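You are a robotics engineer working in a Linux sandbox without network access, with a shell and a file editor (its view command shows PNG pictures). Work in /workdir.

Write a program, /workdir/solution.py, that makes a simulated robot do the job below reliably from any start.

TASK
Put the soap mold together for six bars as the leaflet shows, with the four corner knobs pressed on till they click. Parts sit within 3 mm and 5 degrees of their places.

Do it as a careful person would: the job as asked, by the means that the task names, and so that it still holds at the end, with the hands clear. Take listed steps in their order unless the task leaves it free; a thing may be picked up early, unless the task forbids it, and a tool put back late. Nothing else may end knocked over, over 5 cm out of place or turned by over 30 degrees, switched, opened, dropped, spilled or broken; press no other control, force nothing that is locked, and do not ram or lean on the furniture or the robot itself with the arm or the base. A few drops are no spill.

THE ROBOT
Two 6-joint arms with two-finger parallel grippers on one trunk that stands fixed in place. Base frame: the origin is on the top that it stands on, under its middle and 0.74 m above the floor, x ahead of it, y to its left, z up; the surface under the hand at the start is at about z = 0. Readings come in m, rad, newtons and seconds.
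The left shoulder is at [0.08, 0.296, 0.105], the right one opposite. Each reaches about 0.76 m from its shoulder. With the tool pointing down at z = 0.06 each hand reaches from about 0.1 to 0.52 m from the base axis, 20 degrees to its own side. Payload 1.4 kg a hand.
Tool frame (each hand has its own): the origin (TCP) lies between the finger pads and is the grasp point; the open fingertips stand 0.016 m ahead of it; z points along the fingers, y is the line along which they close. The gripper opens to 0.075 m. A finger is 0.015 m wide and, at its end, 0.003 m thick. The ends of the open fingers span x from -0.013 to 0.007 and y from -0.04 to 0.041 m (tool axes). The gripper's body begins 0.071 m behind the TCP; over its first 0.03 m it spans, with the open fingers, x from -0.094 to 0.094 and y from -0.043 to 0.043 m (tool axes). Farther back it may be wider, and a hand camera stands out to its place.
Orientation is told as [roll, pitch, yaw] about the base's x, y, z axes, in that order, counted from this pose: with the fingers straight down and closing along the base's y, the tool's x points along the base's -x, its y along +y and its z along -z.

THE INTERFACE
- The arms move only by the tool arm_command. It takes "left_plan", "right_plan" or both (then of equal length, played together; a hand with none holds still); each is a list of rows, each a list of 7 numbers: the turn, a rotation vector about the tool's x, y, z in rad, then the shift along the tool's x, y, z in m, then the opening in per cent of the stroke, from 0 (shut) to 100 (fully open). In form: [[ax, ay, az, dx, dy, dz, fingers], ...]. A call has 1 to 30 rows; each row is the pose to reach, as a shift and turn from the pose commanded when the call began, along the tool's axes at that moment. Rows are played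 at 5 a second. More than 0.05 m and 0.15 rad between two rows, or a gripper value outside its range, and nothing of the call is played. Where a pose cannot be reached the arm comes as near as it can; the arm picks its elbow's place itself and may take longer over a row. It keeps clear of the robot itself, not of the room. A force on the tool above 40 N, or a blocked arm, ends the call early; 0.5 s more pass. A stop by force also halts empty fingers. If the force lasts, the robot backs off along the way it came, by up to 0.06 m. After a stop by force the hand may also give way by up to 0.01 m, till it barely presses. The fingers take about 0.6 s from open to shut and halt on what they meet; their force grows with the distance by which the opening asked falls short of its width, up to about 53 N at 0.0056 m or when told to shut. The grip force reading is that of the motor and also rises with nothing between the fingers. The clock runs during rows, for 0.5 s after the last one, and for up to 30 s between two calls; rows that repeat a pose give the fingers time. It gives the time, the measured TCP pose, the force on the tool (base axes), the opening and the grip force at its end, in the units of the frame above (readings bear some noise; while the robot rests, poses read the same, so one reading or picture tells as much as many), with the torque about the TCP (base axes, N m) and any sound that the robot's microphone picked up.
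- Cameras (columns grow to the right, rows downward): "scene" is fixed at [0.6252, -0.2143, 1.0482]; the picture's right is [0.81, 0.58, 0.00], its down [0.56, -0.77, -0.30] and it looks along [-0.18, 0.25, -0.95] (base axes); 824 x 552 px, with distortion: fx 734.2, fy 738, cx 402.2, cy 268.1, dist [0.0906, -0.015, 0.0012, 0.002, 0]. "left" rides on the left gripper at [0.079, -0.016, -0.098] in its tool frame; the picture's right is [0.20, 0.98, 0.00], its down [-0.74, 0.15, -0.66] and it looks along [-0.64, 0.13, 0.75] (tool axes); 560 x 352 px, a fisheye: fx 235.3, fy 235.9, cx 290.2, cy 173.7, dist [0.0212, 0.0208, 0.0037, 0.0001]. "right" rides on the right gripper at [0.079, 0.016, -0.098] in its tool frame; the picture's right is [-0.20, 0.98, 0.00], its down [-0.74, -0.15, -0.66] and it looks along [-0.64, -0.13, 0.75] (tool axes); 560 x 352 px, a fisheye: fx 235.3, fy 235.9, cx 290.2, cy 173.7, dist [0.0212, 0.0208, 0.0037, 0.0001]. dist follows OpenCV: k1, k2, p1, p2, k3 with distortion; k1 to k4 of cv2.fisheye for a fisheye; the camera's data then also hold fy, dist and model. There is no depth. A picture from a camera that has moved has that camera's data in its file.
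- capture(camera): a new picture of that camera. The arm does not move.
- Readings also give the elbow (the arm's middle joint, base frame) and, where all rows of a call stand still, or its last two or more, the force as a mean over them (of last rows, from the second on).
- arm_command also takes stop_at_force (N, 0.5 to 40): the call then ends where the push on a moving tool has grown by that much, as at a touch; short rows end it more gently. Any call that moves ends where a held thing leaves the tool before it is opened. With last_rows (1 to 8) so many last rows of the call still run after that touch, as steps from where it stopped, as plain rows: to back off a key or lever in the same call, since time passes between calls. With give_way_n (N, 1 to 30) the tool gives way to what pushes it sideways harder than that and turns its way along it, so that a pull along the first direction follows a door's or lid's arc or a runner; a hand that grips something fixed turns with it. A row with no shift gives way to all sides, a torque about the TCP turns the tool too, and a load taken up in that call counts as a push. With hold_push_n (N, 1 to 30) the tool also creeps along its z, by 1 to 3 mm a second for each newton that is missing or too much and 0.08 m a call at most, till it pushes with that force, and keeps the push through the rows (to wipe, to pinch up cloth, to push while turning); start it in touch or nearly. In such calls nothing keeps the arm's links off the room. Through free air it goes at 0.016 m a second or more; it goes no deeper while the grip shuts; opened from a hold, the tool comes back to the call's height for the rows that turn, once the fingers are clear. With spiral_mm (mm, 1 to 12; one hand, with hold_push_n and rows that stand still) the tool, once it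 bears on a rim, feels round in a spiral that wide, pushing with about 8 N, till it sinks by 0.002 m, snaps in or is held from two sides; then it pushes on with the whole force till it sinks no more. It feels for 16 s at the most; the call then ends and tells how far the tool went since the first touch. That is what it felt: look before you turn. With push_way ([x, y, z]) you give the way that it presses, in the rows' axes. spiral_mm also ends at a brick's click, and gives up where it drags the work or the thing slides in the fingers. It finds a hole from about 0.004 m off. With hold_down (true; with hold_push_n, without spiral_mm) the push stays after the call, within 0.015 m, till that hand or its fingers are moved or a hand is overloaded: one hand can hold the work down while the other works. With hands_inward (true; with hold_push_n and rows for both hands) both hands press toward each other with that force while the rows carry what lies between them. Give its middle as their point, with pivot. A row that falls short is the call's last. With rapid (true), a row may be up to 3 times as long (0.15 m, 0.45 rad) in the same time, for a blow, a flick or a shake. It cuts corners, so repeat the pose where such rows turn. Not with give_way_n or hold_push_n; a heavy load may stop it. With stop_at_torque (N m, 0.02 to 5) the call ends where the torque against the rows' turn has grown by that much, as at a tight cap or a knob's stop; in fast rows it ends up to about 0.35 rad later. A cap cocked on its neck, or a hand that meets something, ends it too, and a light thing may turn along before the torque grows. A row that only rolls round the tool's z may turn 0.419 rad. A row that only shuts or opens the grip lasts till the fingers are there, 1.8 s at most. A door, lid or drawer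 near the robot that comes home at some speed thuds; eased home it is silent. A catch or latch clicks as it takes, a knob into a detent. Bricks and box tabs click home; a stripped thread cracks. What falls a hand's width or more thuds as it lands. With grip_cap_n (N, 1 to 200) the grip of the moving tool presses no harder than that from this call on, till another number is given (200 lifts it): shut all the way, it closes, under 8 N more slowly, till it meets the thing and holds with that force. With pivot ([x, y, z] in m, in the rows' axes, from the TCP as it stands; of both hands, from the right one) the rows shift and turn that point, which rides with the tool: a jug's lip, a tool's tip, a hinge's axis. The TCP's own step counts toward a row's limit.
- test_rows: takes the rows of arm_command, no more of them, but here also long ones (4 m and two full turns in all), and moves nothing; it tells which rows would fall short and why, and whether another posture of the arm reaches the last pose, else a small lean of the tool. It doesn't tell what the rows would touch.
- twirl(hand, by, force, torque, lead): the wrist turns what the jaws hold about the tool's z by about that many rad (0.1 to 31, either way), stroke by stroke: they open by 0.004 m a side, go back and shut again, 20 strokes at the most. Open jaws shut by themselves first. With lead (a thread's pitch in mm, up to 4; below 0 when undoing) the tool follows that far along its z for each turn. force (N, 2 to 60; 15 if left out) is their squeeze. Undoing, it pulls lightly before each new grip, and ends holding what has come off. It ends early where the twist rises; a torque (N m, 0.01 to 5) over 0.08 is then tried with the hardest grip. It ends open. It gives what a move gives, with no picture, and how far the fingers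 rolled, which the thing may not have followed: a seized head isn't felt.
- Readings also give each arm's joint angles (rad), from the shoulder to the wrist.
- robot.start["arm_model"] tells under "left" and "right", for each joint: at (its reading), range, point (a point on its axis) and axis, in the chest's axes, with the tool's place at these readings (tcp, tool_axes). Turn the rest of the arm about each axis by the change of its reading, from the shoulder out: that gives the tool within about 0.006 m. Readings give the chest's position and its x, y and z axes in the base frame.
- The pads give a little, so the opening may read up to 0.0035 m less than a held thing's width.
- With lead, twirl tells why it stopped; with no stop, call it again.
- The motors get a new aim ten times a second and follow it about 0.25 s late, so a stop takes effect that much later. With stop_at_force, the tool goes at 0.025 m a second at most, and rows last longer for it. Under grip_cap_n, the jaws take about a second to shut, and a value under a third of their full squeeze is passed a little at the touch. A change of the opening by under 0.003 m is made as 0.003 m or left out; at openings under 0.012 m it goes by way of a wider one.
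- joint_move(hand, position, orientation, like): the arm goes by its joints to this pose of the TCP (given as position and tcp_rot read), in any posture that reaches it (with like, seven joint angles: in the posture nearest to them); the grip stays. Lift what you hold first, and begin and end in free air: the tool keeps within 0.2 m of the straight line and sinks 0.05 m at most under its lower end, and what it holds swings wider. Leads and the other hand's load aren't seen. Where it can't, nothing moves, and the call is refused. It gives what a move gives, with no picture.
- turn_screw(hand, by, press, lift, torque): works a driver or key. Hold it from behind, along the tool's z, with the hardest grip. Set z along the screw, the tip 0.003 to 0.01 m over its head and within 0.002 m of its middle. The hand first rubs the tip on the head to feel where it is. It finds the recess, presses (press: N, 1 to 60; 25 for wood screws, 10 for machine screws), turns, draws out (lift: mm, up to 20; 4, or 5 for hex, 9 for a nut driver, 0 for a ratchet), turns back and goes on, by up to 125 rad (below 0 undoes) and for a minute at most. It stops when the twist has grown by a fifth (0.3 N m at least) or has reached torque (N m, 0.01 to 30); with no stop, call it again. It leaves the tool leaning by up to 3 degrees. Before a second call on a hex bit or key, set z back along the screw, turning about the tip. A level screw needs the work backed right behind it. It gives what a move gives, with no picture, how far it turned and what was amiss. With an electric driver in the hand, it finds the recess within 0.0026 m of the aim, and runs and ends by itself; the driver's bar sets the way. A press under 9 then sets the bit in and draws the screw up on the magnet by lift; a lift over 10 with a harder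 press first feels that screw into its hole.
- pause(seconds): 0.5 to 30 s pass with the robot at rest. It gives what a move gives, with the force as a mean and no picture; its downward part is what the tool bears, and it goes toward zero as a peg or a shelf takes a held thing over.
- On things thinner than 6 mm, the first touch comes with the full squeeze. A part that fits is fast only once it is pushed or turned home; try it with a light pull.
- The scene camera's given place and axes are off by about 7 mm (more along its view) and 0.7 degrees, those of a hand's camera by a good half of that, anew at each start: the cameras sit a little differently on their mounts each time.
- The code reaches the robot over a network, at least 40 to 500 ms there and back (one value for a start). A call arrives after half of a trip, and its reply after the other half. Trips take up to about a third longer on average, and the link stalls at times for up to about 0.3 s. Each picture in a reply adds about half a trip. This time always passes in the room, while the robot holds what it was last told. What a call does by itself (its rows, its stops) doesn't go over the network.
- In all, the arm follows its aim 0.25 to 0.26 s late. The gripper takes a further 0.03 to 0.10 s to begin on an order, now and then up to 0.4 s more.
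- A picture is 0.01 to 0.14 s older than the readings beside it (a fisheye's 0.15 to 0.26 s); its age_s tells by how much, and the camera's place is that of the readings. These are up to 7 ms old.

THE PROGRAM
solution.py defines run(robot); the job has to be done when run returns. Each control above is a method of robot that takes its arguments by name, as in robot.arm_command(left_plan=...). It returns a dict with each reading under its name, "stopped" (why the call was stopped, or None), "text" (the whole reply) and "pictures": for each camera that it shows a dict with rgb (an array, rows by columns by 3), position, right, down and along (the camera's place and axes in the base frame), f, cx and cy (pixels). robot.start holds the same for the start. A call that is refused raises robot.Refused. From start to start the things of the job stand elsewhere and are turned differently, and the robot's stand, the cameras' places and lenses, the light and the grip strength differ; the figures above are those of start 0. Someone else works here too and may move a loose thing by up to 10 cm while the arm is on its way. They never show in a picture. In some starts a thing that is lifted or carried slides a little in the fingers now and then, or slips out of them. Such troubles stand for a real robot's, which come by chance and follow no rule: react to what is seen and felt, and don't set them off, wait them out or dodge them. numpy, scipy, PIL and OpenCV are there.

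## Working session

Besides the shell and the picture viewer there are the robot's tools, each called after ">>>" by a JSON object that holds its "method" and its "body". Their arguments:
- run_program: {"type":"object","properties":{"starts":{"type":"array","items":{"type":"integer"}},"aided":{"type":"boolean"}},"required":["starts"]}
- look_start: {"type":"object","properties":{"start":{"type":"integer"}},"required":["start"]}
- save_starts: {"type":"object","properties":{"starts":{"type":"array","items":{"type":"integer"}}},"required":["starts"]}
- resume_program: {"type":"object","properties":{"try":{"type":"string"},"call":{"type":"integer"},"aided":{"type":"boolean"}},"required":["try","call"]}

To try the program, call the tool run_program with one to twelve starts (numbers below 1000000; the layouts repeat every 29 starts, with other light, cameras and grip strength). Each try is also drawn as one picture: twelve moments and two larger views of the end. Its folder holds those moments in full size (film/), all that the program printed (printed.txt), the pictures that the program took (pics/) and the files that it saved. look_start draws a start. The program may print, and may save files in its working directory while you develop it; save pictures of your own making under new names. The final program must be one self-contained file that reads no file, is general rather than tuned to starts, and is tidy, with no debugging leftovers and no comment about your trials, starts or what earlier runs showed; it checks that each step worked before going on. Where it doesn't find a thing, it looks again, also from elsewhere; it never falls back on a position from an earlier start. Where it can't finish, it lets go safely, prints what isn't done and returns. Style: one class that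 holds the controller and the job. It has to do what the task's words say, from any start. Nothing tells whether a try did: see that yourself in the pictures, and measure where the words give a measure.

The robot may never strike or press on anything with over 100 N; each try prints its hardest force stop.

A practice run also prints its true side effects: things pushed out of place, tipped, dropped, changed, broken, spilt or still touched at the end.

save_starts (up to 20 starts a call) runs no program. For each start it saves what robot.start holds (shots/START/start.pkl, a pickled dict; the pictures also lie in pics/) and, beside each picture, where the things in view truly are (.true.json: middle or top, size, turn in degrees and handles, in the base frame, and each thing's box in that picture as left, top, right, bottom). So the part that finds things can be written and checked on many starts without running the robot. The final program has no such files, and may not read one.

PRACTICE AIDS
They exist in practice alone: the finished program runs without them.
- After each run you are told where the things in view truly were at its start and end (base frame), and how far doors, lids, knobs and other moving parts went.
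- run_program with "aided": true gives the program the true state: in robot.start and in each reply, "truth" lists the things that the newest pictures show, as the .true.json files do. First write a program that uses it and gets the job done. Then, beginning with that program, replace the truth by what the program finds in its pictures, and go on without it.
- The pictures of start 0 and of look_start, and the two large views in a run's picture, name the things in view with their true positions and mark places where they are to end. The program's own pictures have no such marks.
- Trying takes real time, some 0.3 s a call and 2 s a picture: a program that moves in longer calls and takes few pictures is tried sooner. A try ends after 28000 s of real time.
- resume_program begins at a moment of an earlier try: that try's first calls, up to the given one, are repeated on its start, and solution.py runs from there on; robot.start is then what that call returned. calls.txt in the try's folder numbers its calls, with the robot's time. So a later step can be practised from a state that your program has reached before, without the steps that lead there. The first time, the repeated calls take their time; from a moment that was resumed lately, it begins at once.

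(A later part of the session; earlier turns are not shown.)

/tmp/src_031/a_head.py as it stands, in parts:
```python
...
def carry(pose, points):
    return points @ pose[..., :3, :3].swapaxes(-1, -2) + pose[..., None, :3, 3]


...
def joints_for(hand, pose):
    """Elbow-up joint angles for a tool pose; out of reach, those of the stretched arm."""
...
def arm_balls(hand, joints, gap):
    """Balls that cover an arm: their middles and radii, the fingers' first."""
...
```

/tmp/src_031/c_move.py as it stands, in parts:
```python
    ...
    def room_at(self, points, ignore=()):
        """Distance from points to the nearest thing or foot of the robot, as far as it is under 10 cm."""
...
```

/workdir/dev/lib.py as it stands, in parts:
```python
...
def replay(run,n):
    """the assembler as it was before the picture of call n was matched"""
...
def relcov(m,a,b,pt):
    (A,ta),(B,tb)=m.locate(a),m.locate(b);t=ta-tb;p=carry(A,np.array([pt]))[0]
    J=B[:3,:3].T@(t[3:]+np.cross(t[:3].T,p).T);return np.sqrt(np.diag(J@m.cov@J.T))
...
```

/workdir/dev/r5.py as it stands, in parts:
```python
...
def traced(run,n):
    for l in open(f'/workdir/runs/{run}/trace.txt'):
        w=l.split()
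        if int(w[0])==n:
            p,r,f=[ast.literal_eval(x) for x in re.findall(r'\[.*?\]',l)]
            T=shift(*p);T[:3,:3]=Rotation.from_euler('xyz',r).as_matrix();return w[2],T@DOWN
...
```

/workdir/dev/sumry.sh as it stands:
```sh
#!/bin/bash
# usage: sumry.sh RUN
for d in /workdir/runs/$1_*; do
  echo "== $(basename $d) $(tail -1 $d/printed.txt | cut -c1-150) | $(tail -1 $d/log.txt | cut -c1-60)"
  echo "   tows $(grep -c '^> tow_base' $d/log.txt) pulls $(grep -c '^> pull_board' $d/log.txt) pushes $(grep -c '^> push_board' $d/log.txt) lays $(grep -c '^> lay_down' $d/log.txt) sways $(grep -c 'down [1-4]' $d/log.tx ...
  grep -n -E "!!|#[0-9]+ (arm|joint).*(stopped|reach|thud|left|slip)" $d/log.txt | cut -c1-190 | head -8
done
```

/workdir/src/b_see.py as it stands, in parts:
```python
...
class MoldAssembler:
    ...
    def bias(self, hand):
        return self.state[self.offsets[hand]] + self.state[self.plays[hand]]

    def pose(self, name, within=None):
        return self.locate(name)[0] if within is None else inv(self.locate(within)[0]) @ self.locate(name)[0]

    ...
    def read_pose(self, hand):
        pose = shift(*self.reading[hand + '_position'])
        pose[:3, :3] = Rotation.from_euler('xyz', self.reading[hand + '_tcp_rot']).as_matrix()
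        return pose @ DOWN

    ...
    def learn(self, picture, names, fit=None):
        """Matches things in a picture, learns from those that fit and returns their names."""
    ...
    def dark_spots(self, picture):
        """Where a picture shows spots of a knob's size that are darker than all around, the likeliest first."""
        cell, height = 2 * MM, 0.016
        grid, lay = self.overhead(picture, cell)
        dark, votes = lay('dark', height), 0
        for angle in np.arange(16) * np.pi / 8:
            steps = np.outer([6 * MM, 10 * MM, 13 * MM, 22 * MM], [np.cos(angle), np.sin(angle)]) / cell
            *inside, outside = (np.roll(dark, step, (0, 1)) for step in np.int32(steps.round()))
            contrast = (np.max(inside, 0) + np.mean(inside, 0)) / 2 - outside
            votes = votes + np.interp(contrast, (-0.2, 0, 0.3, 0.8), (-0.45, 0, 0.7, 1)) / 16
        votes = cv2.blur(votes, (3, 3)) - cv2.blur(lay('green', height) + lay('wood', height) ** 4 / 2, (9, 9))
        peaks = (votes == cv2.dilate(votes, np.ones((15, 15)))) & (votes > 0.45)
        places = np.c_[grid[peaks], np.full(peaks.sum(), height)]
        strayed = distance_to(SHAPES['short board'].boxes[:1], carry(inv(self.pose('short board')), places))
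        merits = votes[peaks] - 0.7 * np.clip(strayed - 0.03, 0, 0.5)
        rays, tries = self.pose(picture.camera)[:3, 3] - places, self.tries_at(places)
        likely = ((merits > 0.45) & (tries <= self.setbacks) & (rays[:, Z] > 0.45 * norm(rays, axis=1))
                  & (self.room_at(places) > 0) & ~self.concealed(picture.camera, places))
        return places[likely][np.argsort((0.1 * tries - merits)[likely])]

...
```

>>> {"method": "run_program", "body": {"starts": [290,292,293,295,299,301,302,303,304,306]}}

```text
start 290: the program ran to its end; ended at 916 s after 471 calls; force stops 0; side effects: none; picture: runs/031_start290/film.png
truly, at the start (base frame, m): soap mold base middle [0.538, -0.007, 0.042], turned -95.0 degrees; long mold wall middle [0.779, 0.03, 0.035], turned 2.0 degrees; short mold wall middle [0.157, 0.139, 0.035], turned 86.0 degrees; cross divider middle [0.26, 0.131, 0.045], turned 86.0 degrees; long mold wall middle [0.776, 0.1, 0.035], turned 2.0 degrees; short mold wall middle [0.208, 0.135, 0.035], turned 86.0 degrees; cross divider middle [0.312, 0.127, 0.045], turned 86.0 degrees; long divider middle [0.773, 0.17, 0.035], turned 2.0 degrees; corner knob middle [0.145, -0.006, 0.019], turned 118.0 degrees; corner knob middle [0.2, 0.025, 0.019], turned -4.0 degrees; corner knob middle [0.117, 0.109, 0.019], turned 144.0 degrees; corner knob middle [0.352, 0.142, 0.015], turned 154.0 degrees; soap mold leaflet middle [0.491, 0.348, 0.133], turned 0.0 degrees; parts board middle [0.225, 0.089, 0.012], turned -4.0 degrees; parts board middle [0.776, 0.095, 0.012], turned 2.0 degrees
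truly, at the end (base frame, m): soap mold base middle [0.423, -0.177, 0.042], turned -47.0 degrees; long mold wall middle [0.382, -0.215, 0.047], turned -47.0 degrees; short mold wall middle [0.361, -0.111, 0.047], turned 43.0 degrees; cross divider middle [0.403, -0.155, 0.057], turned 43.0 degrees; long mold wall middle [0.464, -0.138, 0.047], turned -47.0 degrees; short mold wall middle [0.485, -0.243, 0.047], turned 43.0 degrees; cross divider middle [0.442, -0.198, 0.057], turned 43.0 degrees; long divider middle [0.423, -0.176, 0.047], turned -47.0 degrees; corner knob middle [0.321, -0.149, 0.081], turned 74.0 degrees; corner knob middle [0.444, -0.281, 0.081], turned -79.0 degrees; corner knob middle [0.403, -0.073, 0.081], turned 59.0 degrees; corner knob middle [0.526, -0.205, 0.081], turned 84.0 degrees; soap mold leaflet middle [0.491, 0.348, 0.133], turned 0.0 degrees; parts board middle [0.223, 0.089, 0.012], turned -4.0 degrees
The mold is put together.

start 292: the program ran to its end; ended at 692 s after 375 calls; force stops 0; side effects: none; picture: runs/031_start292/film.png
truly, at the start (base frame, m): soap mold base middle [0.32, 0.205, 0.042], turned -1.0 degrees; long mold wall middle [0.338, -0.102, 0.035], turned -91.0 degrees; short mold wall middle [0.438, 0.547, 0.035], turned 0.0 degrees; cross divider middle [0.438, 0.443, 0.045], turned 0.0 degrees; long mold wall middle [0.408, -0.103, 0.035], turned -91.0 degrees; short mold wall middle [0.438, 0.495, 0.035], turned 0.0 degrees; cross divider middle [0.438, 0.391, 0.045], turned 0.0 degrees; long divider middle [0.478, -0.105, 0.035], turned -91.0 degrees; corner knob middle [0.31, 0.58, 0.019], turned -180.0 degrees; corner knob middle [0.328, 0.495, 0.019], turned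 -90.0 degrees; corner knob middle [0.308, 0.372, 0.019], turned 5.0 degrees; corner knob middle [0.353, 0.352, 0.015], turned 112.0 degrees; teal washcloth middle [0.355, -0.28, 0.023], its own corners [[0.35, -0.289, 0.003], [0.463, -0.302, 0.005], [0.404, -0.333, 0.036], [0.226, -0.307, 0.003]], 26% lying open; parts board middle [0.403, -0.103, 0.012], turned -91.0 degrees; parts board middle [0.393, 0.475, 0.012], turned -90.0 degrees
truly, at the end (base frame, m): soap mold base middle [0.307, 0.181, 0.042], turned 11.0 degrees; long mold wall middle [0.318, 0.126, 0.047], turned 11.0 degrees; short mold wall middle [0.219, 0.164, 0.047], turned -79.0 degrees; cross divider middle [0.335, 0.187, 0.057], turned -79.0 degrees; long mold wall middle [0.295, 0.237, 0.047], turned 11.0 degrees; short mold wall middle [0.395, 0.198, 0.047], turned -79.0 degrees; cross divider middle [0.278, 0.175, 0.057], turned -78.0 degrees; long divider middle [0.306, 0.181, 0.047], turned -169.0 degrees; corner knob middle [0.406, 0.144, 0.081], turned 114.0 degrees; corner knob middle [0.23, 0.109, 0.081], turned -168.0 degrees; corner knob middle [0.384, 0.254, 0.081], turned -23.0 degrees; corner knob middle [0.207, 0.219, 0.081], turned 88.0 degrees; teal washcloth middle [0.355, -0.28, 0.023], its own corners [[0.35, -0.289, 0.003], [0.463, -0.302, 0.005], [0.404, -0.333, 0.036], [0.226, -0.307, 0.003]], 26% lying open; parts board middle [0.393, 0.473, 0.012], turned -90.0 degrees; parts board middle [0.403, -0.103, 0.012], turned -91.0 degrees
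The mold is put together.

start 293: the program ran to its end; ended at 1080 s after 686 calls; force stops 0; side effects: none; picture: runs/031_start293/film.png
truly, at the start (base frame, m): soap mold base middle [0.486, 0.03, 0.042], turned -173.0 degrees; long mold wall middle [0.78, 0.02, 0.035], turned 12.0 degrees; short mold wall middle [0.153, 0.138, 0.035], turned 90.0 degrees; cross divider middle [0.257, 0.138, 0.045], turned 90.0 degrees; long mold wall middle [0.765, 0.088, 0.035], turned 12.0 degrees; short mold wall middle [0.205, 0.138, 0.035], turned 90.0 degrees; cross divider middle [0.309, 0.138, 0.045], turned 90.0 degrees; long divider middle [0.751, 0.157, 0.035], turned 12.0 degrees; corner knob middle [0.094, 0.158, 0.009], turned 162.0 degrees; corner knob middle [0.101, 0.077, 0.014], turned -115.0 degrees; corner knob middle [0.122, 0.009, 0.019], turned -9.0 degrees; corner knob middle [0.309, 0.028, 0.019], turned 0.0 degrees; soap mold leaflet middle [0.521, 0.348, 0.133], turned 0.0 degrees; parts board middle [0.225, 0.093, 0.012], turned 0.0 degrees; parts board middle [0.766, 0.084, 0.012], turned 12.0 degrees
truly, at the end (base frame, m): soap mold base middle [0.353, -0.213, 0.042], turned 146.0 degrees; long mold wall middle [0.322, -0.26, 0.047], turned -34.0 degrees; short mold wall middle [0.428, -0.264, 0.047], turned 56.0 degrees; cross divider middle [0.329, -0.197, 0.057], turned 56.0 degrees; long mold wall middle [0.385, -0.166, 0.047], turned -34.0 degrees; short mold wall middle [0.278, -0.162, 0.047], turned 56.0 degrees; cross divider middle [0.377, -0.23, 0.057], turned 56.0 degrees; long divider middle [0.353, -0.213, 0.047], turned -34.0 degrees; corner knob middle [0.459, -0.217, 0.081], turned 42.0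 degrees; corner knob middle [0.247, -0.209, 0.081], turned -114.0 degrees; corner knob middle [0.396, -0.31, 0.081], turned -100.0 degrees; corner knob middle [0.31, -0.116, 0.081], turned -22.0 degrees; parts board middle [0.219, 0.09, 0.012], turned -3.0 degrees; soap mold leaflet middle [0.521, 0.348, 0.133], turned 0.0 degrees
The mold is put together.

start 295: the program ran to its end; ended at 848 s after 430 calls; force stops 0; side effects: none; picture: runs/031_start295/film.png
truly, at the start (base frame, m): soap mold base middle [0.5, 0.048, 0.042], turned -160.0 degrees; long mold wall middle [0.766, 0.026, 0.035], turned 2.0 degrees; short mold wall middle [0.128, 0.111, 0.035], turned 100.0 degrees; cross divider middle [0.23, 0.13, 0.045], turned 100.0 degrees; long mold wall middle [0.763, 0.096, 0.035], turned 2.0 degrees; short mold wall middle [0.179, 0.12, 0.035], turned 100.0 degrees; cross divider middle [0.281, 0.139, 0.045], turned 100.0 degrees; long divider middle [0.761, 0.166, 0.035], turned 2.0 degrees; corner knob middle [0.16, 0.035, 0.019], turned -56.0 degrees; corner knob middle [0.237, 0.033, 0.019], turned 63.0 degrees; corner knob middle [0.104, 0.048, 0.019], turned -55.0 degrees; corner knob middle [0.301, 0.031, 0.019], turned 10.0 degrees; soap mold leaflet middle [0.443, 0.349, 0.133], turned 1.0 degrees; parts board middle [0.207, 0.08, 0.012], turned 10.0 degrees
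truly, at the end (base frame, m): soap mold base middle [0.441, -0.153, 0.042], turned 151.0 degrees; long mold wall middle [0.412, -0.202, 0.047], turned -29.0 degrees; short mold wall middle [0.362, -0.108, 0.047], turned 61.0 degrees; cross divider middle [0.415, -0.138, 0.057], turned 60.0 degrees; long mold wall middle [0.468, -0.104, 0.047], turned -29.0 degrees; short mold wall middle [0.519, -0.197, 0.047], turned 60.0 degrees; cross divider middle [0.466, -0.166, 0.057], turned 61.0 degrees; long divider middle [0.44, -0.152, 0.047], turned -29.0 degrees; corner knob middle [0.335, -0.158, 0.081], turned -103.0 degrees; corner knob middle [0.39, -0.06, 0.081], turned 34.0 degrees; corner knob middle [0.547, -0.149, 0.081], turned -116.0 degrees; corner knob middle [0.492, -0.246, 0.081], turned -38.0 degrees; soap mold leaflet middle [0.443, 0.349, 0.133], turned 1.0 degrees; parts board middle [0.207, 0.08, 0.012], turned 10.0 degrees
The mold is put together.

start 299: the program ran to its end; ended at 990 s after 480 calls; force stops 0; side effects: none; picture: runs/031_start299/film.png
truly, at the start (base frame, m): soap mold base middle [0.494, 0.001, 0.042], turned -112.0 degrees; long mold wall middle [0.766, 0.041, 0.035], turned 0.0 degrees; short mold wall middle [0.153, 0.138, 0.035], turned 90.0 degrees; cross divider middle [0.257, 0.138, 0.045], turned 90.0 degrees; long mold wall middle [0.766, 0.111, 0.035], turned 0.0 degrees; short mold wall middle [0.205, 0.138, 0.035], turned 90.0 degrees; cross divider middle [0.309, 0.138, 0.045], turned 90.0 degrees; long divider middle [0.765, 0.181, 0.035], turned 0.0 degrees; corner knob middle [0.126, -0.007, 0.019], turned -67.0 degrees; corner knob middle [0.093, 0.047, 0.014], turned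 84.0 degrees; corner knob middle [0.113, 0.143, 0.019], turned -32.0 degrees; corner knob middle [0.349, 0.154, 0.015], turned -1.0 degrees; parts board middle [0.225, 0.093, 0.012], turned 0.0 degrees; soap mold leaflet middle [0.492, 0.344, 0.133], turned 1.0 degrees
truly, at the end (base frame, m): soap mold base middle [0.416, -0.153, 0.042], turned -55.0 degrees; long mold wall middle [0.463, -0.121, 0.047], turned -55.0 degrees; short mold wall middle [0.363, -0.08, 0.047], turned 35.0 degrees; cross divider middle [0.399, -0.13, 0.057], turned 35.0 degrees; long mold wall middle [0.37, -0.185, 0.047], turned -55.0 degrees; short mold wall middle [0.469, -0.227, 0.047], turned 35.0 degrees; cross divider middle [0.433, -0.176, 0.057], turned 35.0 degrees; long divider middle [0.416, -0.153, 0.047], turned -54.0 degrees; corner knob middle [0.319, -0.112, 0.081], turned -121.0 degrees; corner knob middle [0.41, -0.047, 0.081], turned -12.0 degrees; corner knob middle [0.423, -0.259, 0.081], turned -119.0 degrees; corner knob middle [0.514, -0.194, 0.081], turned -53.0 degrees; soap mold leaflet middle [0.492, 0.344, 0.133], turned 1.0 degrees; parts board middle [0.211, 0.089, 0.012], turned -4.0 degrees
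The mold is put together.

start 301: the program ran to its end; ended at 943 s after 464 calls; force stops 0; side effects: none; picture: runs/031_start301/film.png
truly, at the start (base frame, m): soap mold base middle [0.454, 0.086, 0.042], turned 101.0 degrees; long mold wall middle [0.75, 0.024, 0.035], turned -11.0 degrees; short mold wall middle [0.153, 0.138, 0.035], turned 90.0 degrees; cross divider middle [0.257, 0.138, 0.045], turned 90.0 degrees; long mold wall middle [0.764, 0.092, 0.035], turned -11.0 degrees; short mold wall middle [0.205, 0.138, 0.035], turned 90.0 degrees; cross divider middle [0.309, 0.138, 0.045], turned 90.0 degrees; long divider middle [0.777, 0.161, 0.035], turned -11.0 degrees; corner knob middle [0.153, 0.028, 0.019], turned 0.0 degrees; corner knob middle [0.099, 0.109, 0.014], turned 26.0 degrees; corner knob middle [0.257, 0.028, 0.019], turned 0.0 degrees; corner knob middle [0.309, 0.028, 0.019], turned 0.0 degrees; soap mold leaflet middle [0.488, 0.352, 0.133], turned 0.0 degrees; parts board middle [0.225, 0.093, 0.012], turned 0.0 degrees; parts board middle [0.763, 0.087, 0.012], turned -11.0 degrees
truly, at the end (base frame, m): soap mold base middle [0.452, -0.158, 0.042], turned 104.0 degrees; long mold wall middle [0.507, -0.145, 0.047], turned -76.0 degrees; short mold wall middle [0.474, -0.246, 0.047], turned 14.0 degrees; cross divider middle [0.459, -0.186, 0.057], turned 14.0 degrees; long mold wall middle [0.397, -0.171, 0.047], turned -76.0 degrees; short mold wall middle [0.43, -0.07, 0.047], turned 14.0 degrees; cross divider middle [0.446, -0.13, 0.057], turned 14.0 degrees; long divider middle [0.453, -0.158, 0.047], turned -76.0 degrees; corner knob middle [0.376, -0.084, 0.081], turned -40.0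 degrees; corner knob middle [0.484, -0.057, 0.081], turned -85.0 degrees; corner knob middle [0.42, -0.259, 0.081], turned -46.0 degrees; corner knob middle [0.528, -0.231, 0.081], turned -44.0 degrees; soap mold leaflet middle [0.488, 0.352, 0.133], turned 0.0 degrees; parts board middle [0.225, 0.093, 0.012], turned 0.0 degrees
The mold is put together.

start 302: the program ran to its end; ended at 912 s after 543 calls; force stops 0; side effects: none; picture: runs/031_start302/film.png
truly, at the start (base frame, m): soap mold base middle [0.485, -0.003, 0.042], turned 120.0 degrees; long mold wall middle [0.785, 0.03, 0.035], turned 3.0 degrees; short mold wall middle [0.153, 0.138, 0.035], turned 90.0 degrees; cross divider middle [0.257, 0.138, 0.045], turned 90.0 degrees; long mold wall middle [0.781, 0.1, 0.035], turned 3.0 degrees; short mold wall middle [0.205, 0.138, 0.035], turned 90.0 degrees; cross divider middle [0.309, 0.138, 0.045], turned 90.0 degrees; long divider middle [0.777, 0.17, 0.035], turned 3.0 degrees; corner knob middle [0.118, 0.088, 0.019], turned 108.0 degrees; corner knob middle [0.205, 0.058, 0.019], turned -160.0 degrees; corner knob middle [0.095, 0.176, 0.009], turned 26.0 degrees; corner knob middle [0.309, 0.028, 0.019], turned 0.0 degrees; soap mold leaflet middle [0.502, 0.343, 0.133], turned -3.0 degrees; parts board middle [0.225, 0.093, 0.012], turned 0.0 degrees; parts board middle [0.781, 0.095, 0.012], turned 3.0 degrees
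truly, at the end (base frame, m): soap mold base middle [0.447, -0.202, 0.042], turned 120.0 degrees; long mold wall middle [0.497, -0.174, 0.047], turned -60.0 degrees; short mold wall middle [0.402, -0.124, 0.047], turned 30.0 degrees; cross divider middle [0.432, -0.177, 0.057], turned 30.0 degrees; long mold wall middle [0.398, -0.23, 0.047], turned -60.0 degrees; short mold wall middle [0.493, -0.279, 0.047], turned 30.0 degrees; cross divider middle [0.462, -0.228, 0.057], turned 30.0 degrees; long divider middle [0.447, -0.202, 0.047], turned -59.0 degrees; corner knob middle [0.451, -0.096, 0.081], turned 106.0 degrees; corner knob middle [0.444, -0.308, 0.081], turned 135.0 degrees; corner knob middle [0.541, -0.252, 0.081], turned 63.0 degrees; corner knob middle [0.354, -0.152, 0.081], turned -29.0 degrees; soap mold leaflet middle [0.502, 0.343, 0.133], turned -3.0 degrees; parts board middle [0.223, 0.093, 0.012], turned 0.0 degrees
The mold is put together.

start 303: the program ran to its end; ended at 1197 s after 551 calls; force stops 1, the hardest at 40 N; side effects: none; picture: runs/031_start303/film.png
truly, at the start (base frame, m): soap mold base middle [0.48, 0.008, 0.042], turned -106.0 degrees; long mold wall middle [0.758, 0.029, 0.035], turned 9.0 degrees; short mold wall middle [0.153, 0.138, 0.035], turned 90.0 degrees; cross divider middle [0.257, 0.138, 0.045], turned 90.0 degrees; long mold wall middle [0.747, 0.098, 0.035], turned 9.0 degrees; short mold wall middle [0.205, 0.138, 0.035], turned 90.0 degrees; cross divider middle [0.309, 0.138, 0.045], turned 90.0 degrees; long divider middle [0.736, 0.167, 0.035], turned 9.0 degrees; corner knob middle [0.117, 0.181, 0.019], turned -150.0 degrees; corner knob middle [0.249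, 0.036, 0.019], turned 72.0 degrees; corner knob middle [0.09, 0.079, 0.014], turned -87.0 degrees; corner knob middle [0.348, -0.007, 0.015], turned 71.0 degrees; soap mold leaflet middle [0.5, 0.343, 0.133], turned 0.0 degrees; parts board middle [0.225, 0.093, 0.012], turned 0.0 degrees; parts board middle [0.748, 0.093, 0.012], turned 9.0 degrees
truly, at the end (base frame, m): soap mold base middle [0.418, -0.182, 0.042], turned -84.0 degrees; long mold wall middle [0.475, -0.177, 0.047], turned -84.0 degrees; short mold wall middle [0.428, -0.272, 0.047], turned 6.0 degrees; cross divider middle [0.421, -0.212, 0.057], turned 6.0 degrees; long mold wall middle [0.363, -0.189, 0.047], turned -84.0 degrees; short mold wall middle [0.409, -0.092, 0.047], turned 6.0 degrees; cross divider middle [0.416, -0.154, 0.057], turned 6.0 degrees; long divider middle [0.419, -0.183, 0.047], turned -84.0 degrees; corner knob middle [0.483, -0.266, 0.081], turned 81.0 degrees; corner knob middle [0.353, -0.099, 0.081], turned 51.0 degrees; corner knob middle [0.465, -0.087, 0.081], turned -99.0 degrees; corner knob middle [0.372, -0.278, 0.081], turned 109.0 degrees; soap mold leaflet middle [0.5, 0.343, 0.133], turned 0.0 degrees; parts board middle [0.219, 0.095, 0.012], turned -2.0 degrees
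The mold is put together.

start 304: the program ran to its end; ended at 1032 s after 545 calls; force stops 0; side effects: none; picture: runs/031_start304/film.png
truly, at the start (base frame, m): soap mold base middle [0.516, 0.002, 0.042], turned 92.0 degrees; long mold wall middle [0.735, 0.038, 0.035], turned -3.0 degrees; short mold wall middle [0.153, 0.138, 0.035], turned 90.0 degrees; cross divider middle [0.257, 0.138, 0.045], turned 90.0 degrees; long mold wall middle [0.739, 0.108, 0.035], turned -3.0 degrees; short mold wall middle [0.205, 0.138, 0.035], turned 90.0 degrees; cross divider middle [0.309, 0.138, 0.045], turned 90.0 degrees; long divider middle [0.743, 0.177, 0.035], turned -3.0 degrees; corner knob middle [0.142, 0.055, 0.019], turned 89.0 degrees; corner knob middle [0.101, -0.001, 0.015], turned -45.0 degrees; corner knob middle [0.208, 0.031, 0.019], turned 1.0 degrees; corner knob middle [0.349, 0.052, 0.015], turned 85.0 degrees; soap mold leaflet middle [0.479, 0.348, 0.133], turned 0.0 degrees; parts board middle [0.225, 0.093, 0.012], turned 0.0 degrees; parts board middle [0.739, 0.103, 0.012], turned -3.0 degrees
truly, at the end (base frame, m): soap mold base middle [0.418, -0.193, 0.042], turned 104.0 degrees; long mold wall middle [0.473, -0.18, 0.047], turned -76.0 degrees; short mold wall middle [0.441, -0.28, 0.047], turned 14.0 degrees; cross divider middle [0.427, -0.222, 0.057], turned 14.0 degrees; long mold wall middle [0.364, -0.208, 0.047], turned -75.0 degrees; short mold wall middle [0.396, -0.105, 0.047], turned 14.0 degrees; cross divider middle [0.412, -0.165, 0.057], turned 14.0 degrees; long divider middle [0.419, -0.194, 0.047], turned -76.0 degrees; corner knob middle [0.386, -0.294, 0.081], turned 16.0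 degrees; corner knob middle [0.45, -0.092, 0.081], turned 60.0 degrees; corner knob middle [0.495, -0.266, 0.081], turned -74.0 degrees; corner knob middle [0.342, -0.12, 0.081], turned -30.0 degrees; soap mold leaflet middle [0.479, 0.348, 0.133], turned 0.0 degrees; parts board middle [0.224, 0.093, 0.012], turned 0.0 degrees
The mold is put together.

start 306: the program ran to its end; ended at 990 s after 450 calls; force stops 0; side effects: none; picture: runs/031_start306/film.png
truly, at the start (base frame, m): soap mold base middle [0.515, 0.082, 0.042], turned -2.0 degrees; long mold wall middle [0.762, 0.029, 0.035], turned -2.0 degrees; short mold wall middle [0.153, 0.138, 0.035], turned 90.0 degrees; cross divider middle [0.257, 0.138, 0.045], turned 90.0 degrees; long mold wall middle [0.764, 0.099, 0.035], turned -2.0 degrees; short mold wall middle [0.205, 0.138, 0.035], turned 90.0 degrees; cross divider middle [0.309, 0.138, 0.045], turned 90.0 degrees; long divider middle [0.767, 0.169, 0.035], turned -2.0 degrees; corner knob middle [0.139, 0.036, 0.019], turned 137.0 degrees; corner knob middle [0.115, 0.094, 0.019], turned 82.0 degrees; corner knob middle [0.257, 0.028, 0.019], turned 0.0 degrees; corner knob middle [0.362, 0.018, 0.014], turned 115.0 degrees; soap mold leaflet middle [0.474, 0.342, 0.133], turned -2.0 degrees; parts board middle [0.225, 0.093, 0.012], turned 0.0 degrees; parts board middle [0.764, 0.094, 0.012], turned -2.0 degrees
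truly, at the end (base frame, m): soap mold base middle [0.446, -0.16, 0.042], turned -58.0 degrees; long mold wall middle [0.494, -0.131, 0.047], turned -58.0 degrees; short mold wall middle [0.398, -0.083, 0.047], turned 32.0 degrees; cross divider middle [0.431, -0.136, 0.057], turned 32.0 degrees; long mold wall middle [0.398, -0.19, 0.047], turned -58.0 degrees; short mold wall middle [0.493, -0.238, 0.047], turned 32.0 degrees; cross divider middle [0.462, -0.185, 0.057], turned 31.0 degrees; long divider middle [0.446, -0.161, 0.047], turned -58.0 degrees; corner knob middle [0.446, -0.054, 0.081], turned 94.0 degrees; corner knob middle [0.541, -0.208, 0.081], turned 11.0 degrees; corner knob middle [0.351, -0.113, 0.081], turned -28.0 degrees; corner knob middle [0.445, -0.266, 0.081], turned 120.0 degrees; soap mold leaflet middle [0.474, 0.342, 0.133], turned -2.0 degrees; parts board middle [0.224, 0.093, 0.012], turned 0.0 degrees
The mold is put together.
```

```bash
cd /workdir; dev/sumry.sh 031
```

```text
== 031_start290 The mold is put together. | rss 322 calls 471 clock 916.0 cpu 94.94772798
   tows 1 pulls 1 pushes 1 lays 1 sways 13 press 20 20 20 24  ends -0.2 0.4 -0.4 -0.3 -0.2 0.9 0.8 0.3 -0.2 -0.1 -0.4 
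== 031_start292 The mold is put together. | rss 332 calls 375 clock 691.4 cpu 78.735078792
   tows 1 pulls 0 pushes 0 lays 0 sways 0 press 20 20 16 16  ends 0.1 0.5 -0.7 0.3 0.5 0.8 1.2 0.2 0.4 0.1 0.6 
241:!! mishap the knob 0 is not where it was expected
== 031_start293 The mold is put together. | rss 380 calls 686 clock 1080.0 cpu 128.852501543
   tows 2 pulls 1 pushes 1 lays 2 sways 6 press 20 20 20 20  ends -0.3 1.4 -0.2 0.3 -0.1 0.6 0.6 0.7 0.2 1.1 0.4 
337:!! mishap the left hand cannot reach its goal
360:!! mishap the left hand does not get at the knob 0
454:!! mishap the left hand does not get at the knob 1
502:!! mishap the left hand does not get at the knob 1
550:!! mishap the left hand does not get at the knob 1
== 031_start295 The mold is put together. | rss 329 calls 430 clock 847.4 cpu 93.256914857
   tows 2 pulls 1 pushes 1 lays 0 sways 5 press 12 20 24 12  ends -0.2 0.5   0.2   0.4 -0.1 -0.3 -0.1 
== 031_start299 The mold is put together. | rss 331 calls 480 clock 989.8 cpu 100.692664875
   tows 1 pulls 1 pushes 1 lays 3 sways 8 press 24 16 12 12  ends 0.2 0.9 2.3 -0.1 -0.7 0.5 0.4 0.2  0.5  
== 031_start301 The mold is put together. | rss 361 calls 464 clock 942.4 cpu 102.049591827
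   tows 1 pulls 1 pushes 1 lays 1 sways 9 press 20 24 16 20  ends 0.2 -0.1 -0.3 -0.3 -0.8 0.7 0.8 -0.3 0.4 -0.4  
358:   #401 arm_command None ["left hand out of reach, approached as far as the arm can: row 1 (row 1: the arm would meet the robot's body; short by 0.004 m and 0.017 rad)"]
360:   #403 arm_command None ["left hand out of reach, approached as far as the arm can: row 1 (row 1: the arm would meet the robot's body; short by 0.006 m and 0.0 rad)"]
361:!! mishap the left arm was stopped: it cannot go there
== 031_start302 The mold is put together. | rss 342 calls 543 clock 911.3 cpu 103.872022943
   tows 1 pulls 1 pushes 1 lays 1 sways 8 press 20 16 20 20  ends 0.4 0.3 -0.1 0.2 -0.1 0.2 0.3 0.8 0.7 0.9 0.8 
338:!! mishap the right hand does not get at the knob 2
361:!! mishap the left hand does not get at the knob 2
== 031_start303 The mold is put together. | rss 323 calls 551 clock 1196.1 cpu 118.395246999
   tows 1 pulls 1 pushes 1 lays 2 sways 5 press 16 24 16 20  ends 1.6 -0.7 -0.5 0.3 0.1 0.4 0.5 -0.4 -0.6 -0.5 -0.7 
350:!! mishap the left hand does not get at the knob 3
397:   #457 arm_command stopped in row 1 (left hand): the force on the tool passed its limit at 40 N (the readings are from after the stop); the commanded pose is now the measured one []
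398:!! mishap the left arm was stopped: stopped in row 1 (left hand): the force on the tool passed its limit at 40 N (the readings are from after the stop); the commanded pose is now the mea
419:!! mishap the right hand does not get at the knob 3
== 031_start304 The mold is put together. | rss 329 calls 545 clock 1031.5 cpu 110.640768325
   tows 1 pulls 1 pushes 1 lays 2 sways 21 press 20 16 20 16  ends -0.7 1.1  0.5 -0.6 0.7 0.6 -0.8  -0.9 -0.8 
== 031_start306 The mold is put together. | rss 323 calls 450 clock 989.2 cpu 98.519469576
   tows 2 pulls 1 pushes 1 lays 1 sways 7 press 24 24 20 20  ends 0.1 0.7 -0.4 0.6  0.6 0.6 0.5 0.2 0.6  
```

```bash
cd /workdir; for s in 293 302 303 301; do echo == $s; grep -n -E "knob plan|reach_for.*knob|reach miss|!!|rests" runs/031_start$s/log.txt | awk -F: '$1>300' | cut -c1-150 | grep -B4 '!!' | grep -v '^--' | cut -d: -f2-; done; grep -E "^45[2-9]" runs/031_start303/trace.txt
```

```text
== 293
> reach_for #348 t=637 ['right', 'knob 2', 0.046, 0.05]
     reach miss [-0.1  0.2 -0.1]
     rests 0/8:-2 88/15:-1 88/15:2 88/15:12 88/15:-1 88/15:11 88/15:10 0/18:3 88/25:-3 88/25:1 88/25:5 88/25:2 88/25:6 88/25:10 32/15:27
   knob plan knob 1 0 None [0.089 0.082 0.015] [-0.521  0.033  0.853]
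!! mishap the left hand cannot reach its goal
     rests 0/8:30 88/15:5 88/15:0 88/15:3 88/15:7 88/15:1 88/15:3 32/15:1
   knob plan knob 0 0 None [0.089 0.162 0.008] [-0.003  0.001  1.   ]
> reach_for #388 t=721 ['left', 'knob 0', 0.046, 0.05]
     reach miss [ 0.8 -0.1  5.8]
!! mishap the left hand does not get at the knob 0
     rests 0/8:28 88/15:1 88/15:3 88/15:1 88/15:5 88/15:6 88/15:2 32/15:2
   knob plan knob 1 0 None [0.089 0.161 0.008] [-0.002  0.     1.   ]
> reach_for #488 t=863 ['left', 'knob 1', 0.046, 0.05]
     reach miss [0.3 0.2 6.6]
!! mishap the left hand does not get at the knob 1
     rests 0/8:29 88/15:2 88/15:2 88/15:-1 88/15:9 88/15:7 88/15:3 32/15:1
   knob plan knob 1 0 None [0.089 0.161 0.008] [-0.003  0.001  1.   ]
> reach_for #539 t=911 ['left', 'knob 1', 0.046, 0.05]
     reach miss [-2.8  3.   3.4]
!! mishap the left hand does not get at the knob 1
     rests 0/8:30 88/15:3 88/15:4 88/15:5 88/15:9 88/15:6 88/15:4 32/15:3
   knob plan knob 1 0 None [0.089 0.161 0.008] [-0.003  0.001  1.   ]
> reach_for #590 t=960 ['left', 'knob 1', 0.046, 0.05]
     reach miss [ 0.5 -0.3  7. ]
!! mishap the left hand does not get at the knob 1
== 302
     rests 0/18:37 88/25:-2 88/25:0 88/25:14 88/25:15 88/25:8 88/25:-0 32/15:2
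   knob plan knob 2 0.24 right [0.119 0.091 0.019] [-0.002 -0.001  1.   ]
> reach_for #367 t=672 ['right', 'knob 2', 0.046, 0.05]
     reach miss [ 0.4 -0.5  6.1]
!! mishap the right hand does not get at the knob 2
     rests 0/8:27 88/15:3 88/15:2 88/15:1 88/15:-0 88/15:7 88/15:-3 32/15:0
   knob plan knob 2 0 None [0.097 0.181 0.009] [-0.001 -0.002  1.   ]
> reach_for #393 t=723 ['left', 'knob 2', 0.046, 0.05]
     reach miss [ 0.4 -0.2  6.6]
!! mishap the left hand does not get at the knob 2
== 303
     rests 0/8:2 88/15:18 88/15:2 88/15:-0 88/15:1 88/15:-2 88/15:20 0/18:0 88/25:4 88/25:-1 88/25:-2 88/25:5 88/25:-5 88/25:9 32/15:-2
   knob plan knob 3 0 None [0.093 0.081 0.015] [-0.965  0.257  0.05 ]
> reach_for #389 t=844 ['left', 'knob 3', 0.046, 0.05]
     reach miss [-1.2 -1.2  4.1]
!! mishap the left hand does not get at the knob 3
     rests 0/8:2 88/15:17 88/15:-0 88/15:0 88/15:4 88/15:-4 88/15:21 0/18:3 88/25:5 88/25:-3 88/25:-1 88/25:2 88/25:-5 88/25:2 32/15:0
   knob plan knob 3 0 None [0.094 0.081 0.015] [-0.974  0.219  0.056]
> reach_for #448 t=979 ['left', 'knob 3', 0.037, 0.05]
     reach miss [-0.2 -0.8  3.3]
!! mishap the left arm was stopped: stopped in row 1 (left hand): the force on the tool passed its limit at 40 N (the readings are from after the 
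     rests 0/8:5 88/15:19 88/15:-2 88/15:-2 88/15:4 88/15:2 88/15:17 32/15:0
   knob plan knob 3 0 None [0.092 0.077 0.015] [ 0.978 -0.207  0.013]
> reach_for #479 t=1045 ['right', 'knob 3', 0.046, 0.05]
     reach miss [ 3.5  0.8 11.6]
!! mishap the right hand does not get at the knob 3
== 301
     reach miss [-1.1  0.7 -0. ]
     rests 0/8:0 88/15:-1 88/15:5 88/15:8 88/15:2 88/15:12 88/15:9 0/18:2 88/25:0 88/25:3 88/25:1 88/25:1 88/25:5 88/25:5 32/15:27
   knob plan knob 3 0 None [0.092 0.109 0.015] [-0.466  0.002  0.885]
> reach_for #400 t=812 ['left', 'knob 3', 0.046, 0.05]
!! mishap the left arm was stopped: it cannot go there
453 985.8 left [0.088, 0.0884, 0.0274] [0.332, 0.597, -3.109] [-0.3, 1.3, 0.0] 0.037
454 987.1 left [0.0902, 0.0857, 0.0239] [0.311, 0.59, -3.126] [-2.5, 1.2, 3.7] 0.037
455 988.3 left [0.09, 0.0857, 0.0239] [0.313, 0.592, -3.124] [0.3, 2.7, 11.1] 0.037
456 989.5 left [0.0898, 0.0857, 0.0247] [0.319, 0.599, -3.121] [-0.8, 2.5, 13.3] 0.037
457 990.6 left [0.0899, 0.0863, 0.0246] [0.316, 0.602, -3.129] [-0.3, -0.4, 0.4] 0.0279
```

```bash
cd /workdir; grep -E "^(39[1-7]|49[1-7]) " runs/031_start293/trace.txt; echo; grep -E "^(37[0-6]|39[6-9]|40[0-2]) " runs/031_start302/trace.txt; ls runs/031_start302/m* runs/031_start293/m* runs/031_start303/m* | tr '\n' ' '
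```

```text
391 724.7 left [0.0931, 0.1558, 0.0527] [-0.024, 0.201, -0.447] [0.6, 0.6, 1.3] 0.0461
393 726.4 left [0.0898, 0.1561, 0.0313] [-0.031, 0.202, -0.45] [0.2, -0.6, 1.0] 0.0461
394 727.4 left [0.09, 0.1551, 0.0303] [-0.035, 0.199, -0.452] [2.4, 0.5, 8.7] 0.0461
395 728.4 left [0.0899, 0.1549, 0.0301] [-0.031, 0.202, -0.448] [2.9, -0.3, 11.7] 0.0461
396 729.4 left [0.0901, 0.1551, 0.03] [-0.03, 0.203, -0.447] [2.0, -1.7, 13.7] 0.0461
491 866.5 left [0.0976, 0.1534, 0.0525] [-0.021, 0.379, -0.361] [0.7, 0.5, 1.5] 0.0454
493 868.2 left [0.0941, 0.154, 0.032] [-0.021, 0.377, -0.36] [1.1, -0.2, 3.9] 0.0454
494 869.2 left [0.0939, 0.1536, 0.0316] [-0.021, 0.377, -0.358] [4.2, -1.0, 7.5] 0.0457
495 870.2 left [0.0929, 0.1538, 0.0312] [-0.018, 0.377, -0.358] [3.6, -1.5, 11.8] 0.0454
496 871.2 left [0.0926, 0.154, 0.0314] [-0.018, 0.379, -0.358] [4.2, -1.6, 11.1] 0.0454

370 676.9 right [0.1138, 0.0923, 0.0666] [-0.031, -0.288, 1.562] [0.0, 0.2, 0.2] 0.0459
372 678.6 right [0.1132, 0.0949, 0.0439] [-0.03, -0.289, 1.562] [0.8, 0.5, 2.1] 0.0459
373 679.7 right [0.113, 0.095, 0.0436] [-0.031, -0.29, 1.562] [1.8, -0.2, 5.5] 0.0459
374 680.7 right [0.1133, 0.0954, 0.043] [-0.031, -0.29, 1.562] [0.5, 0.6, 8.1] 0.0458
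375 681.7 right [0.1131, 0.0954, 0.0426] [-0.045, -0.288, 1.564] [-0.5, 0.5, 9.3] 0.0458
396 726.6 left [0.1107, 0.1804, 0.0557] [0.021, 0.412, -0.482] [0.1, -0.5, 0.2] 0.0461
398 728.4 left [0.1079, 0.1812, 0.035] [0.023, 0.41, -0.48] [1.9, 0.1, 4.6] 0.0461
399 729.4 left [0.107, 0.1811, 0.0346] [0.019, 0.409, -0.478] [3.3, -3.3, 8.2] 0.0461
400 730.4 left [0.1065, 0.1814, 0.0346] [0.021, 0.409, -0.478] [3.2, -1.9, 11.8] 0.0461
401 731.4 left [0.1061, 0.1817, 0.0344] [0.024, 0.417, -0.475] [3.5, -2.3, 11.9] 0.0459
runs/031_start293/m380_scene.jpg runs/031_start293/m397_scene.jpg runs/031_start293/m398_left.jpg runs/031_start293/m497_scene.jpg runs/031_start293/m498_left.jpg runs/031_start293/m548_scene.jpg runs/031_start293/m549_left.jpg runs/031_start293/m599_scene.jpg runs/031_start293/m600_left.jpg runs/031_start302/m376_scene.jpg runs/031_start302/m377_right.jpg runs/031_start302/m402_scene.jpg runs/031_start302/m403_left.jpg runs/031_start303/m398_scene.jpg runs/031_start303/m399_left.jpg runs/031_start303/m458_scene.jpg runs/031_start303/m459_left.jpg runs/031_start303/m488_scene.jpg runs/031_start303/m489_right.jpg 
```

```bash
cd /workdir/runs; python3 - <<'EOF'
import cv2,numpy as np
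fs=['031_start302/m377_right.jpg','031_start302/m403_left.jpg','031_start293/m398_left.jpg','031_start303/m459_left.jpg']
ims=[cv2.resize(cv2.imread(f)[90:450,280:880],None,fx=1.3,fy=1.3) for f in fs]
cv2.imwrite('/tmp/v.jpg',np.vstack([np.hstack(ims[:2]),np.hstack(ims[2:])]))
EOF
```

```text
(no output)
```

View /tmp/v.jpg

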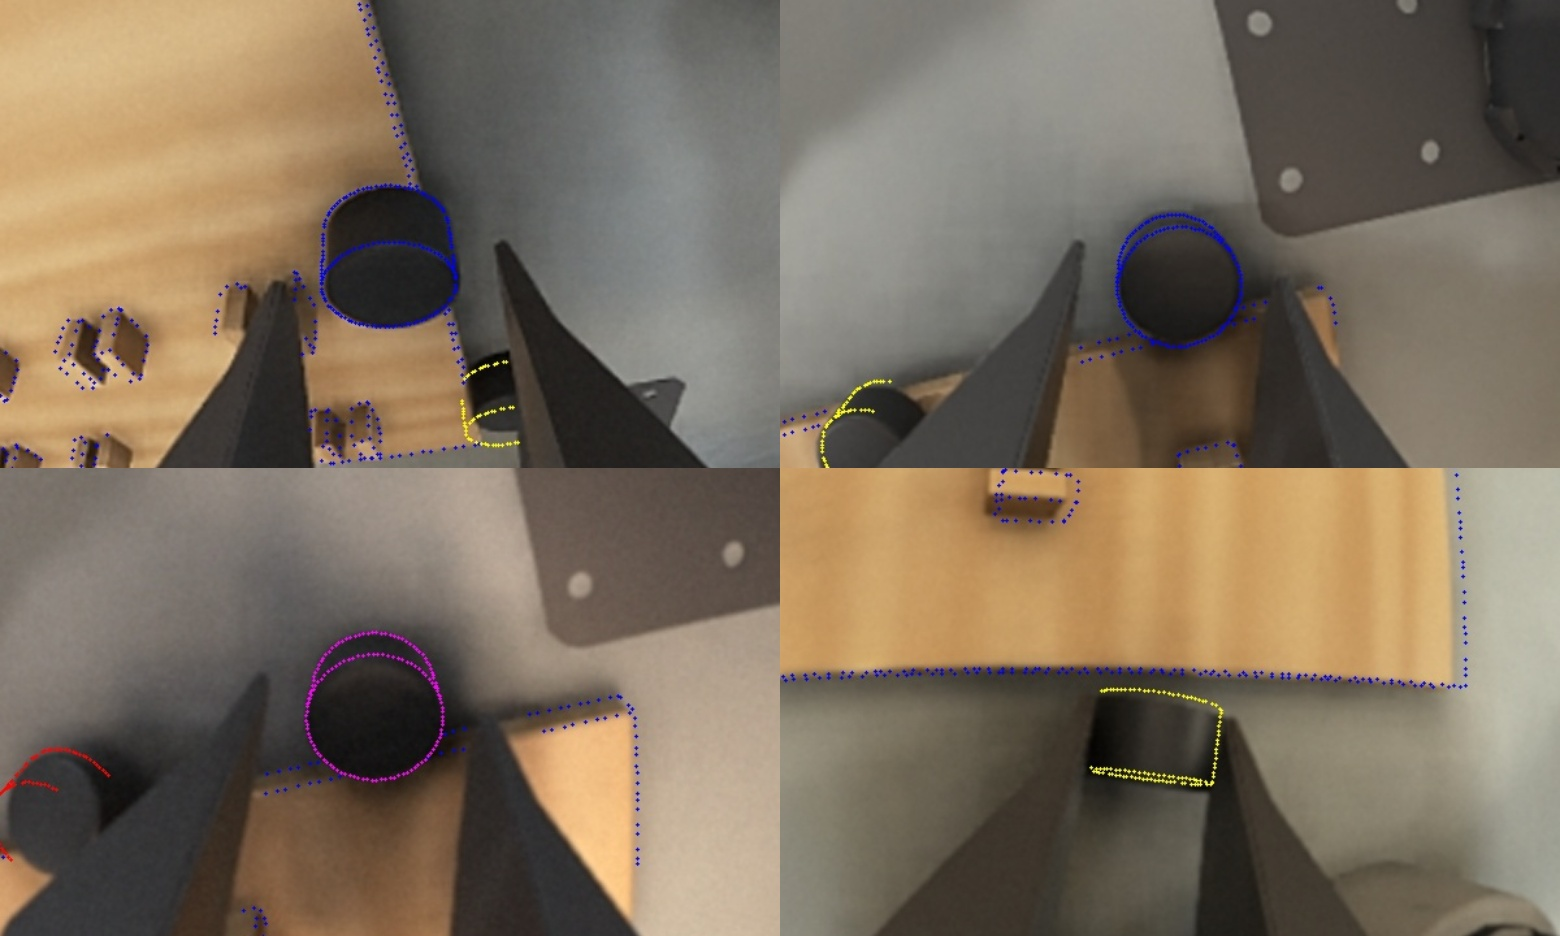

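```bash
cd /workdir/dev; export OMP_NUM_THREADS=1 OPENBLAS_NUM_THREADS=1; cat > k10.py <<'EOF'
from lib import *
import re,ast
def trace(run,n):
    for l in open(f'/workdir/runs/{run}/trace.txt'):
        if l.startswith(f'{n} '): return [ast.literal_eval(x) for x in re.findall(r'\[.*?\]',l)]
for run,npic,ncon,hand,gap in (('031_start302',371,374,'right',.046),('031_start302',397,400,'left',.046),('031_start293',392,395,'left',.046),('031_start293',492,495,'left',.046),('031_start303',452,456,'left',.037)):
    m,pic,names=replay(run,npic); m.learn(pic,names); name=names[0]
    p,r,f=trace(run,ncon)
    m.reading=dict(m.reading);m.reading[hand+'_position']=p;m.reading[hand+'_tcp_rot']=r
    m.joints[hand]=joints_for(hand,m.read_pose(hand))
    j=m.joints[hand]+m.bias(hand)
    mid,rad=arm_balls(hand,j,gap)
    room=np.minimum(m.room_at(mid,[name]),mid[:,2])-rad
    mid2=mid-[0,0,.006];room2=np.minimum(m.room_at(mid2,[name]),mid2[:,2])-rad
    print(run,npic,names,'room',(room[[0,1,2,3,9,10,11,12]]*1e3).round(1),'at goal',(room2.min()*1e3).round(1))
    B=inv(m.pose('short board'));T=m.pose(hand)
    print('   tips in board',(carry(B@T,np.array([(x,s*gap/2,.016) for s in (-1,1) for x in (-.001,.008)]))*1e3).round(1).tolist(),'knob',(m.pose(name,'short board')[:3,3]*1e3).round(1), 'z',T[:3,2])
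    print('   knob-board sd',relcov(m,name,'short board',[0,0,0])*1e3)
EOF
python3 k10.py
```

```text
031_start302 371 ['knob 2'] room [ 5.6 10.1 12.5 20.5 18.4 27.  25.6 38.1] at goal 4.9
   tips in board [[-83.0, -2.9, 23.0], [-83.2, -11.6, 20.7], [-129.0, -1.8, 22.8], [-129.2, -10.5, 20.5]] knob [-106.7   -5.6   18.4] z [ 0.015  0.265 -0.964]
   knob-board sd [0.234 0.375 0.345]
031_start302 397 ['knob 2'] room [11.3 15.4 20.1 14.7  2.5  7.   9.5 13.7] at goal 0.6
   tips in board [[-137.3, 61.4, 11.1], [-145.1, 64.9, 14.1], [-118.5, 103.4, 11.1], [-126.2, 106.9, 14.1]] knob [-129.2   83.2    8.3] z [-0.304  0.148 -0.941]
   knob-board sd [0.273 0.296 0.247]
031_start293 392 ['knob 0'] room [11.7 17.8 20.7 19.8  2.9  9.7 11.1 15.4] at goal -0.2
   tips in board [[-136.4, 39.4, 11.1], [-144.5, 43.1, 12.6], [-117.1, 81.1, 11.1], [-125.1, 84.8, 12.6]] knob [-129.6   61.5    8.7] z [-0.147  0.079 -0.986]
   knob-board sd [0.264 0.272 0.246]
031_start293 492 ['knob 1'] room [12.4 14.5 20.7 15.8  4.8  9.3 11.9 13.1] at goal 1.6
   tips in board [[-135.1, 39.5, 11.2], [-143.0, 42.3, 14.2], [-119.4, 82.7, 11.5], [-127.4, 85.6, 14.5]] knob [-129.8   61.7    8.7] z [-0.306  0.14  -0.942]
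   knob-board sd [0.258 0.28  0.273]
031_start303 452 ['knob 3'] room [ 6.7 10.2 12.6 12.5 16.2 20.6 24.2 23.9] at goal 1.0
   tips in board [[-126.5, -1.5, 6.3], [-119.1, -1.4, 11.5], [-132.5, -36.8, 15.7], [-125.1, -36.7, 20.8]] knob [-130.9  -16.3   15. ] z [ 0.536 -0.316 -0.782]
   knob-board sd [0.136 0.294 0.415]
```

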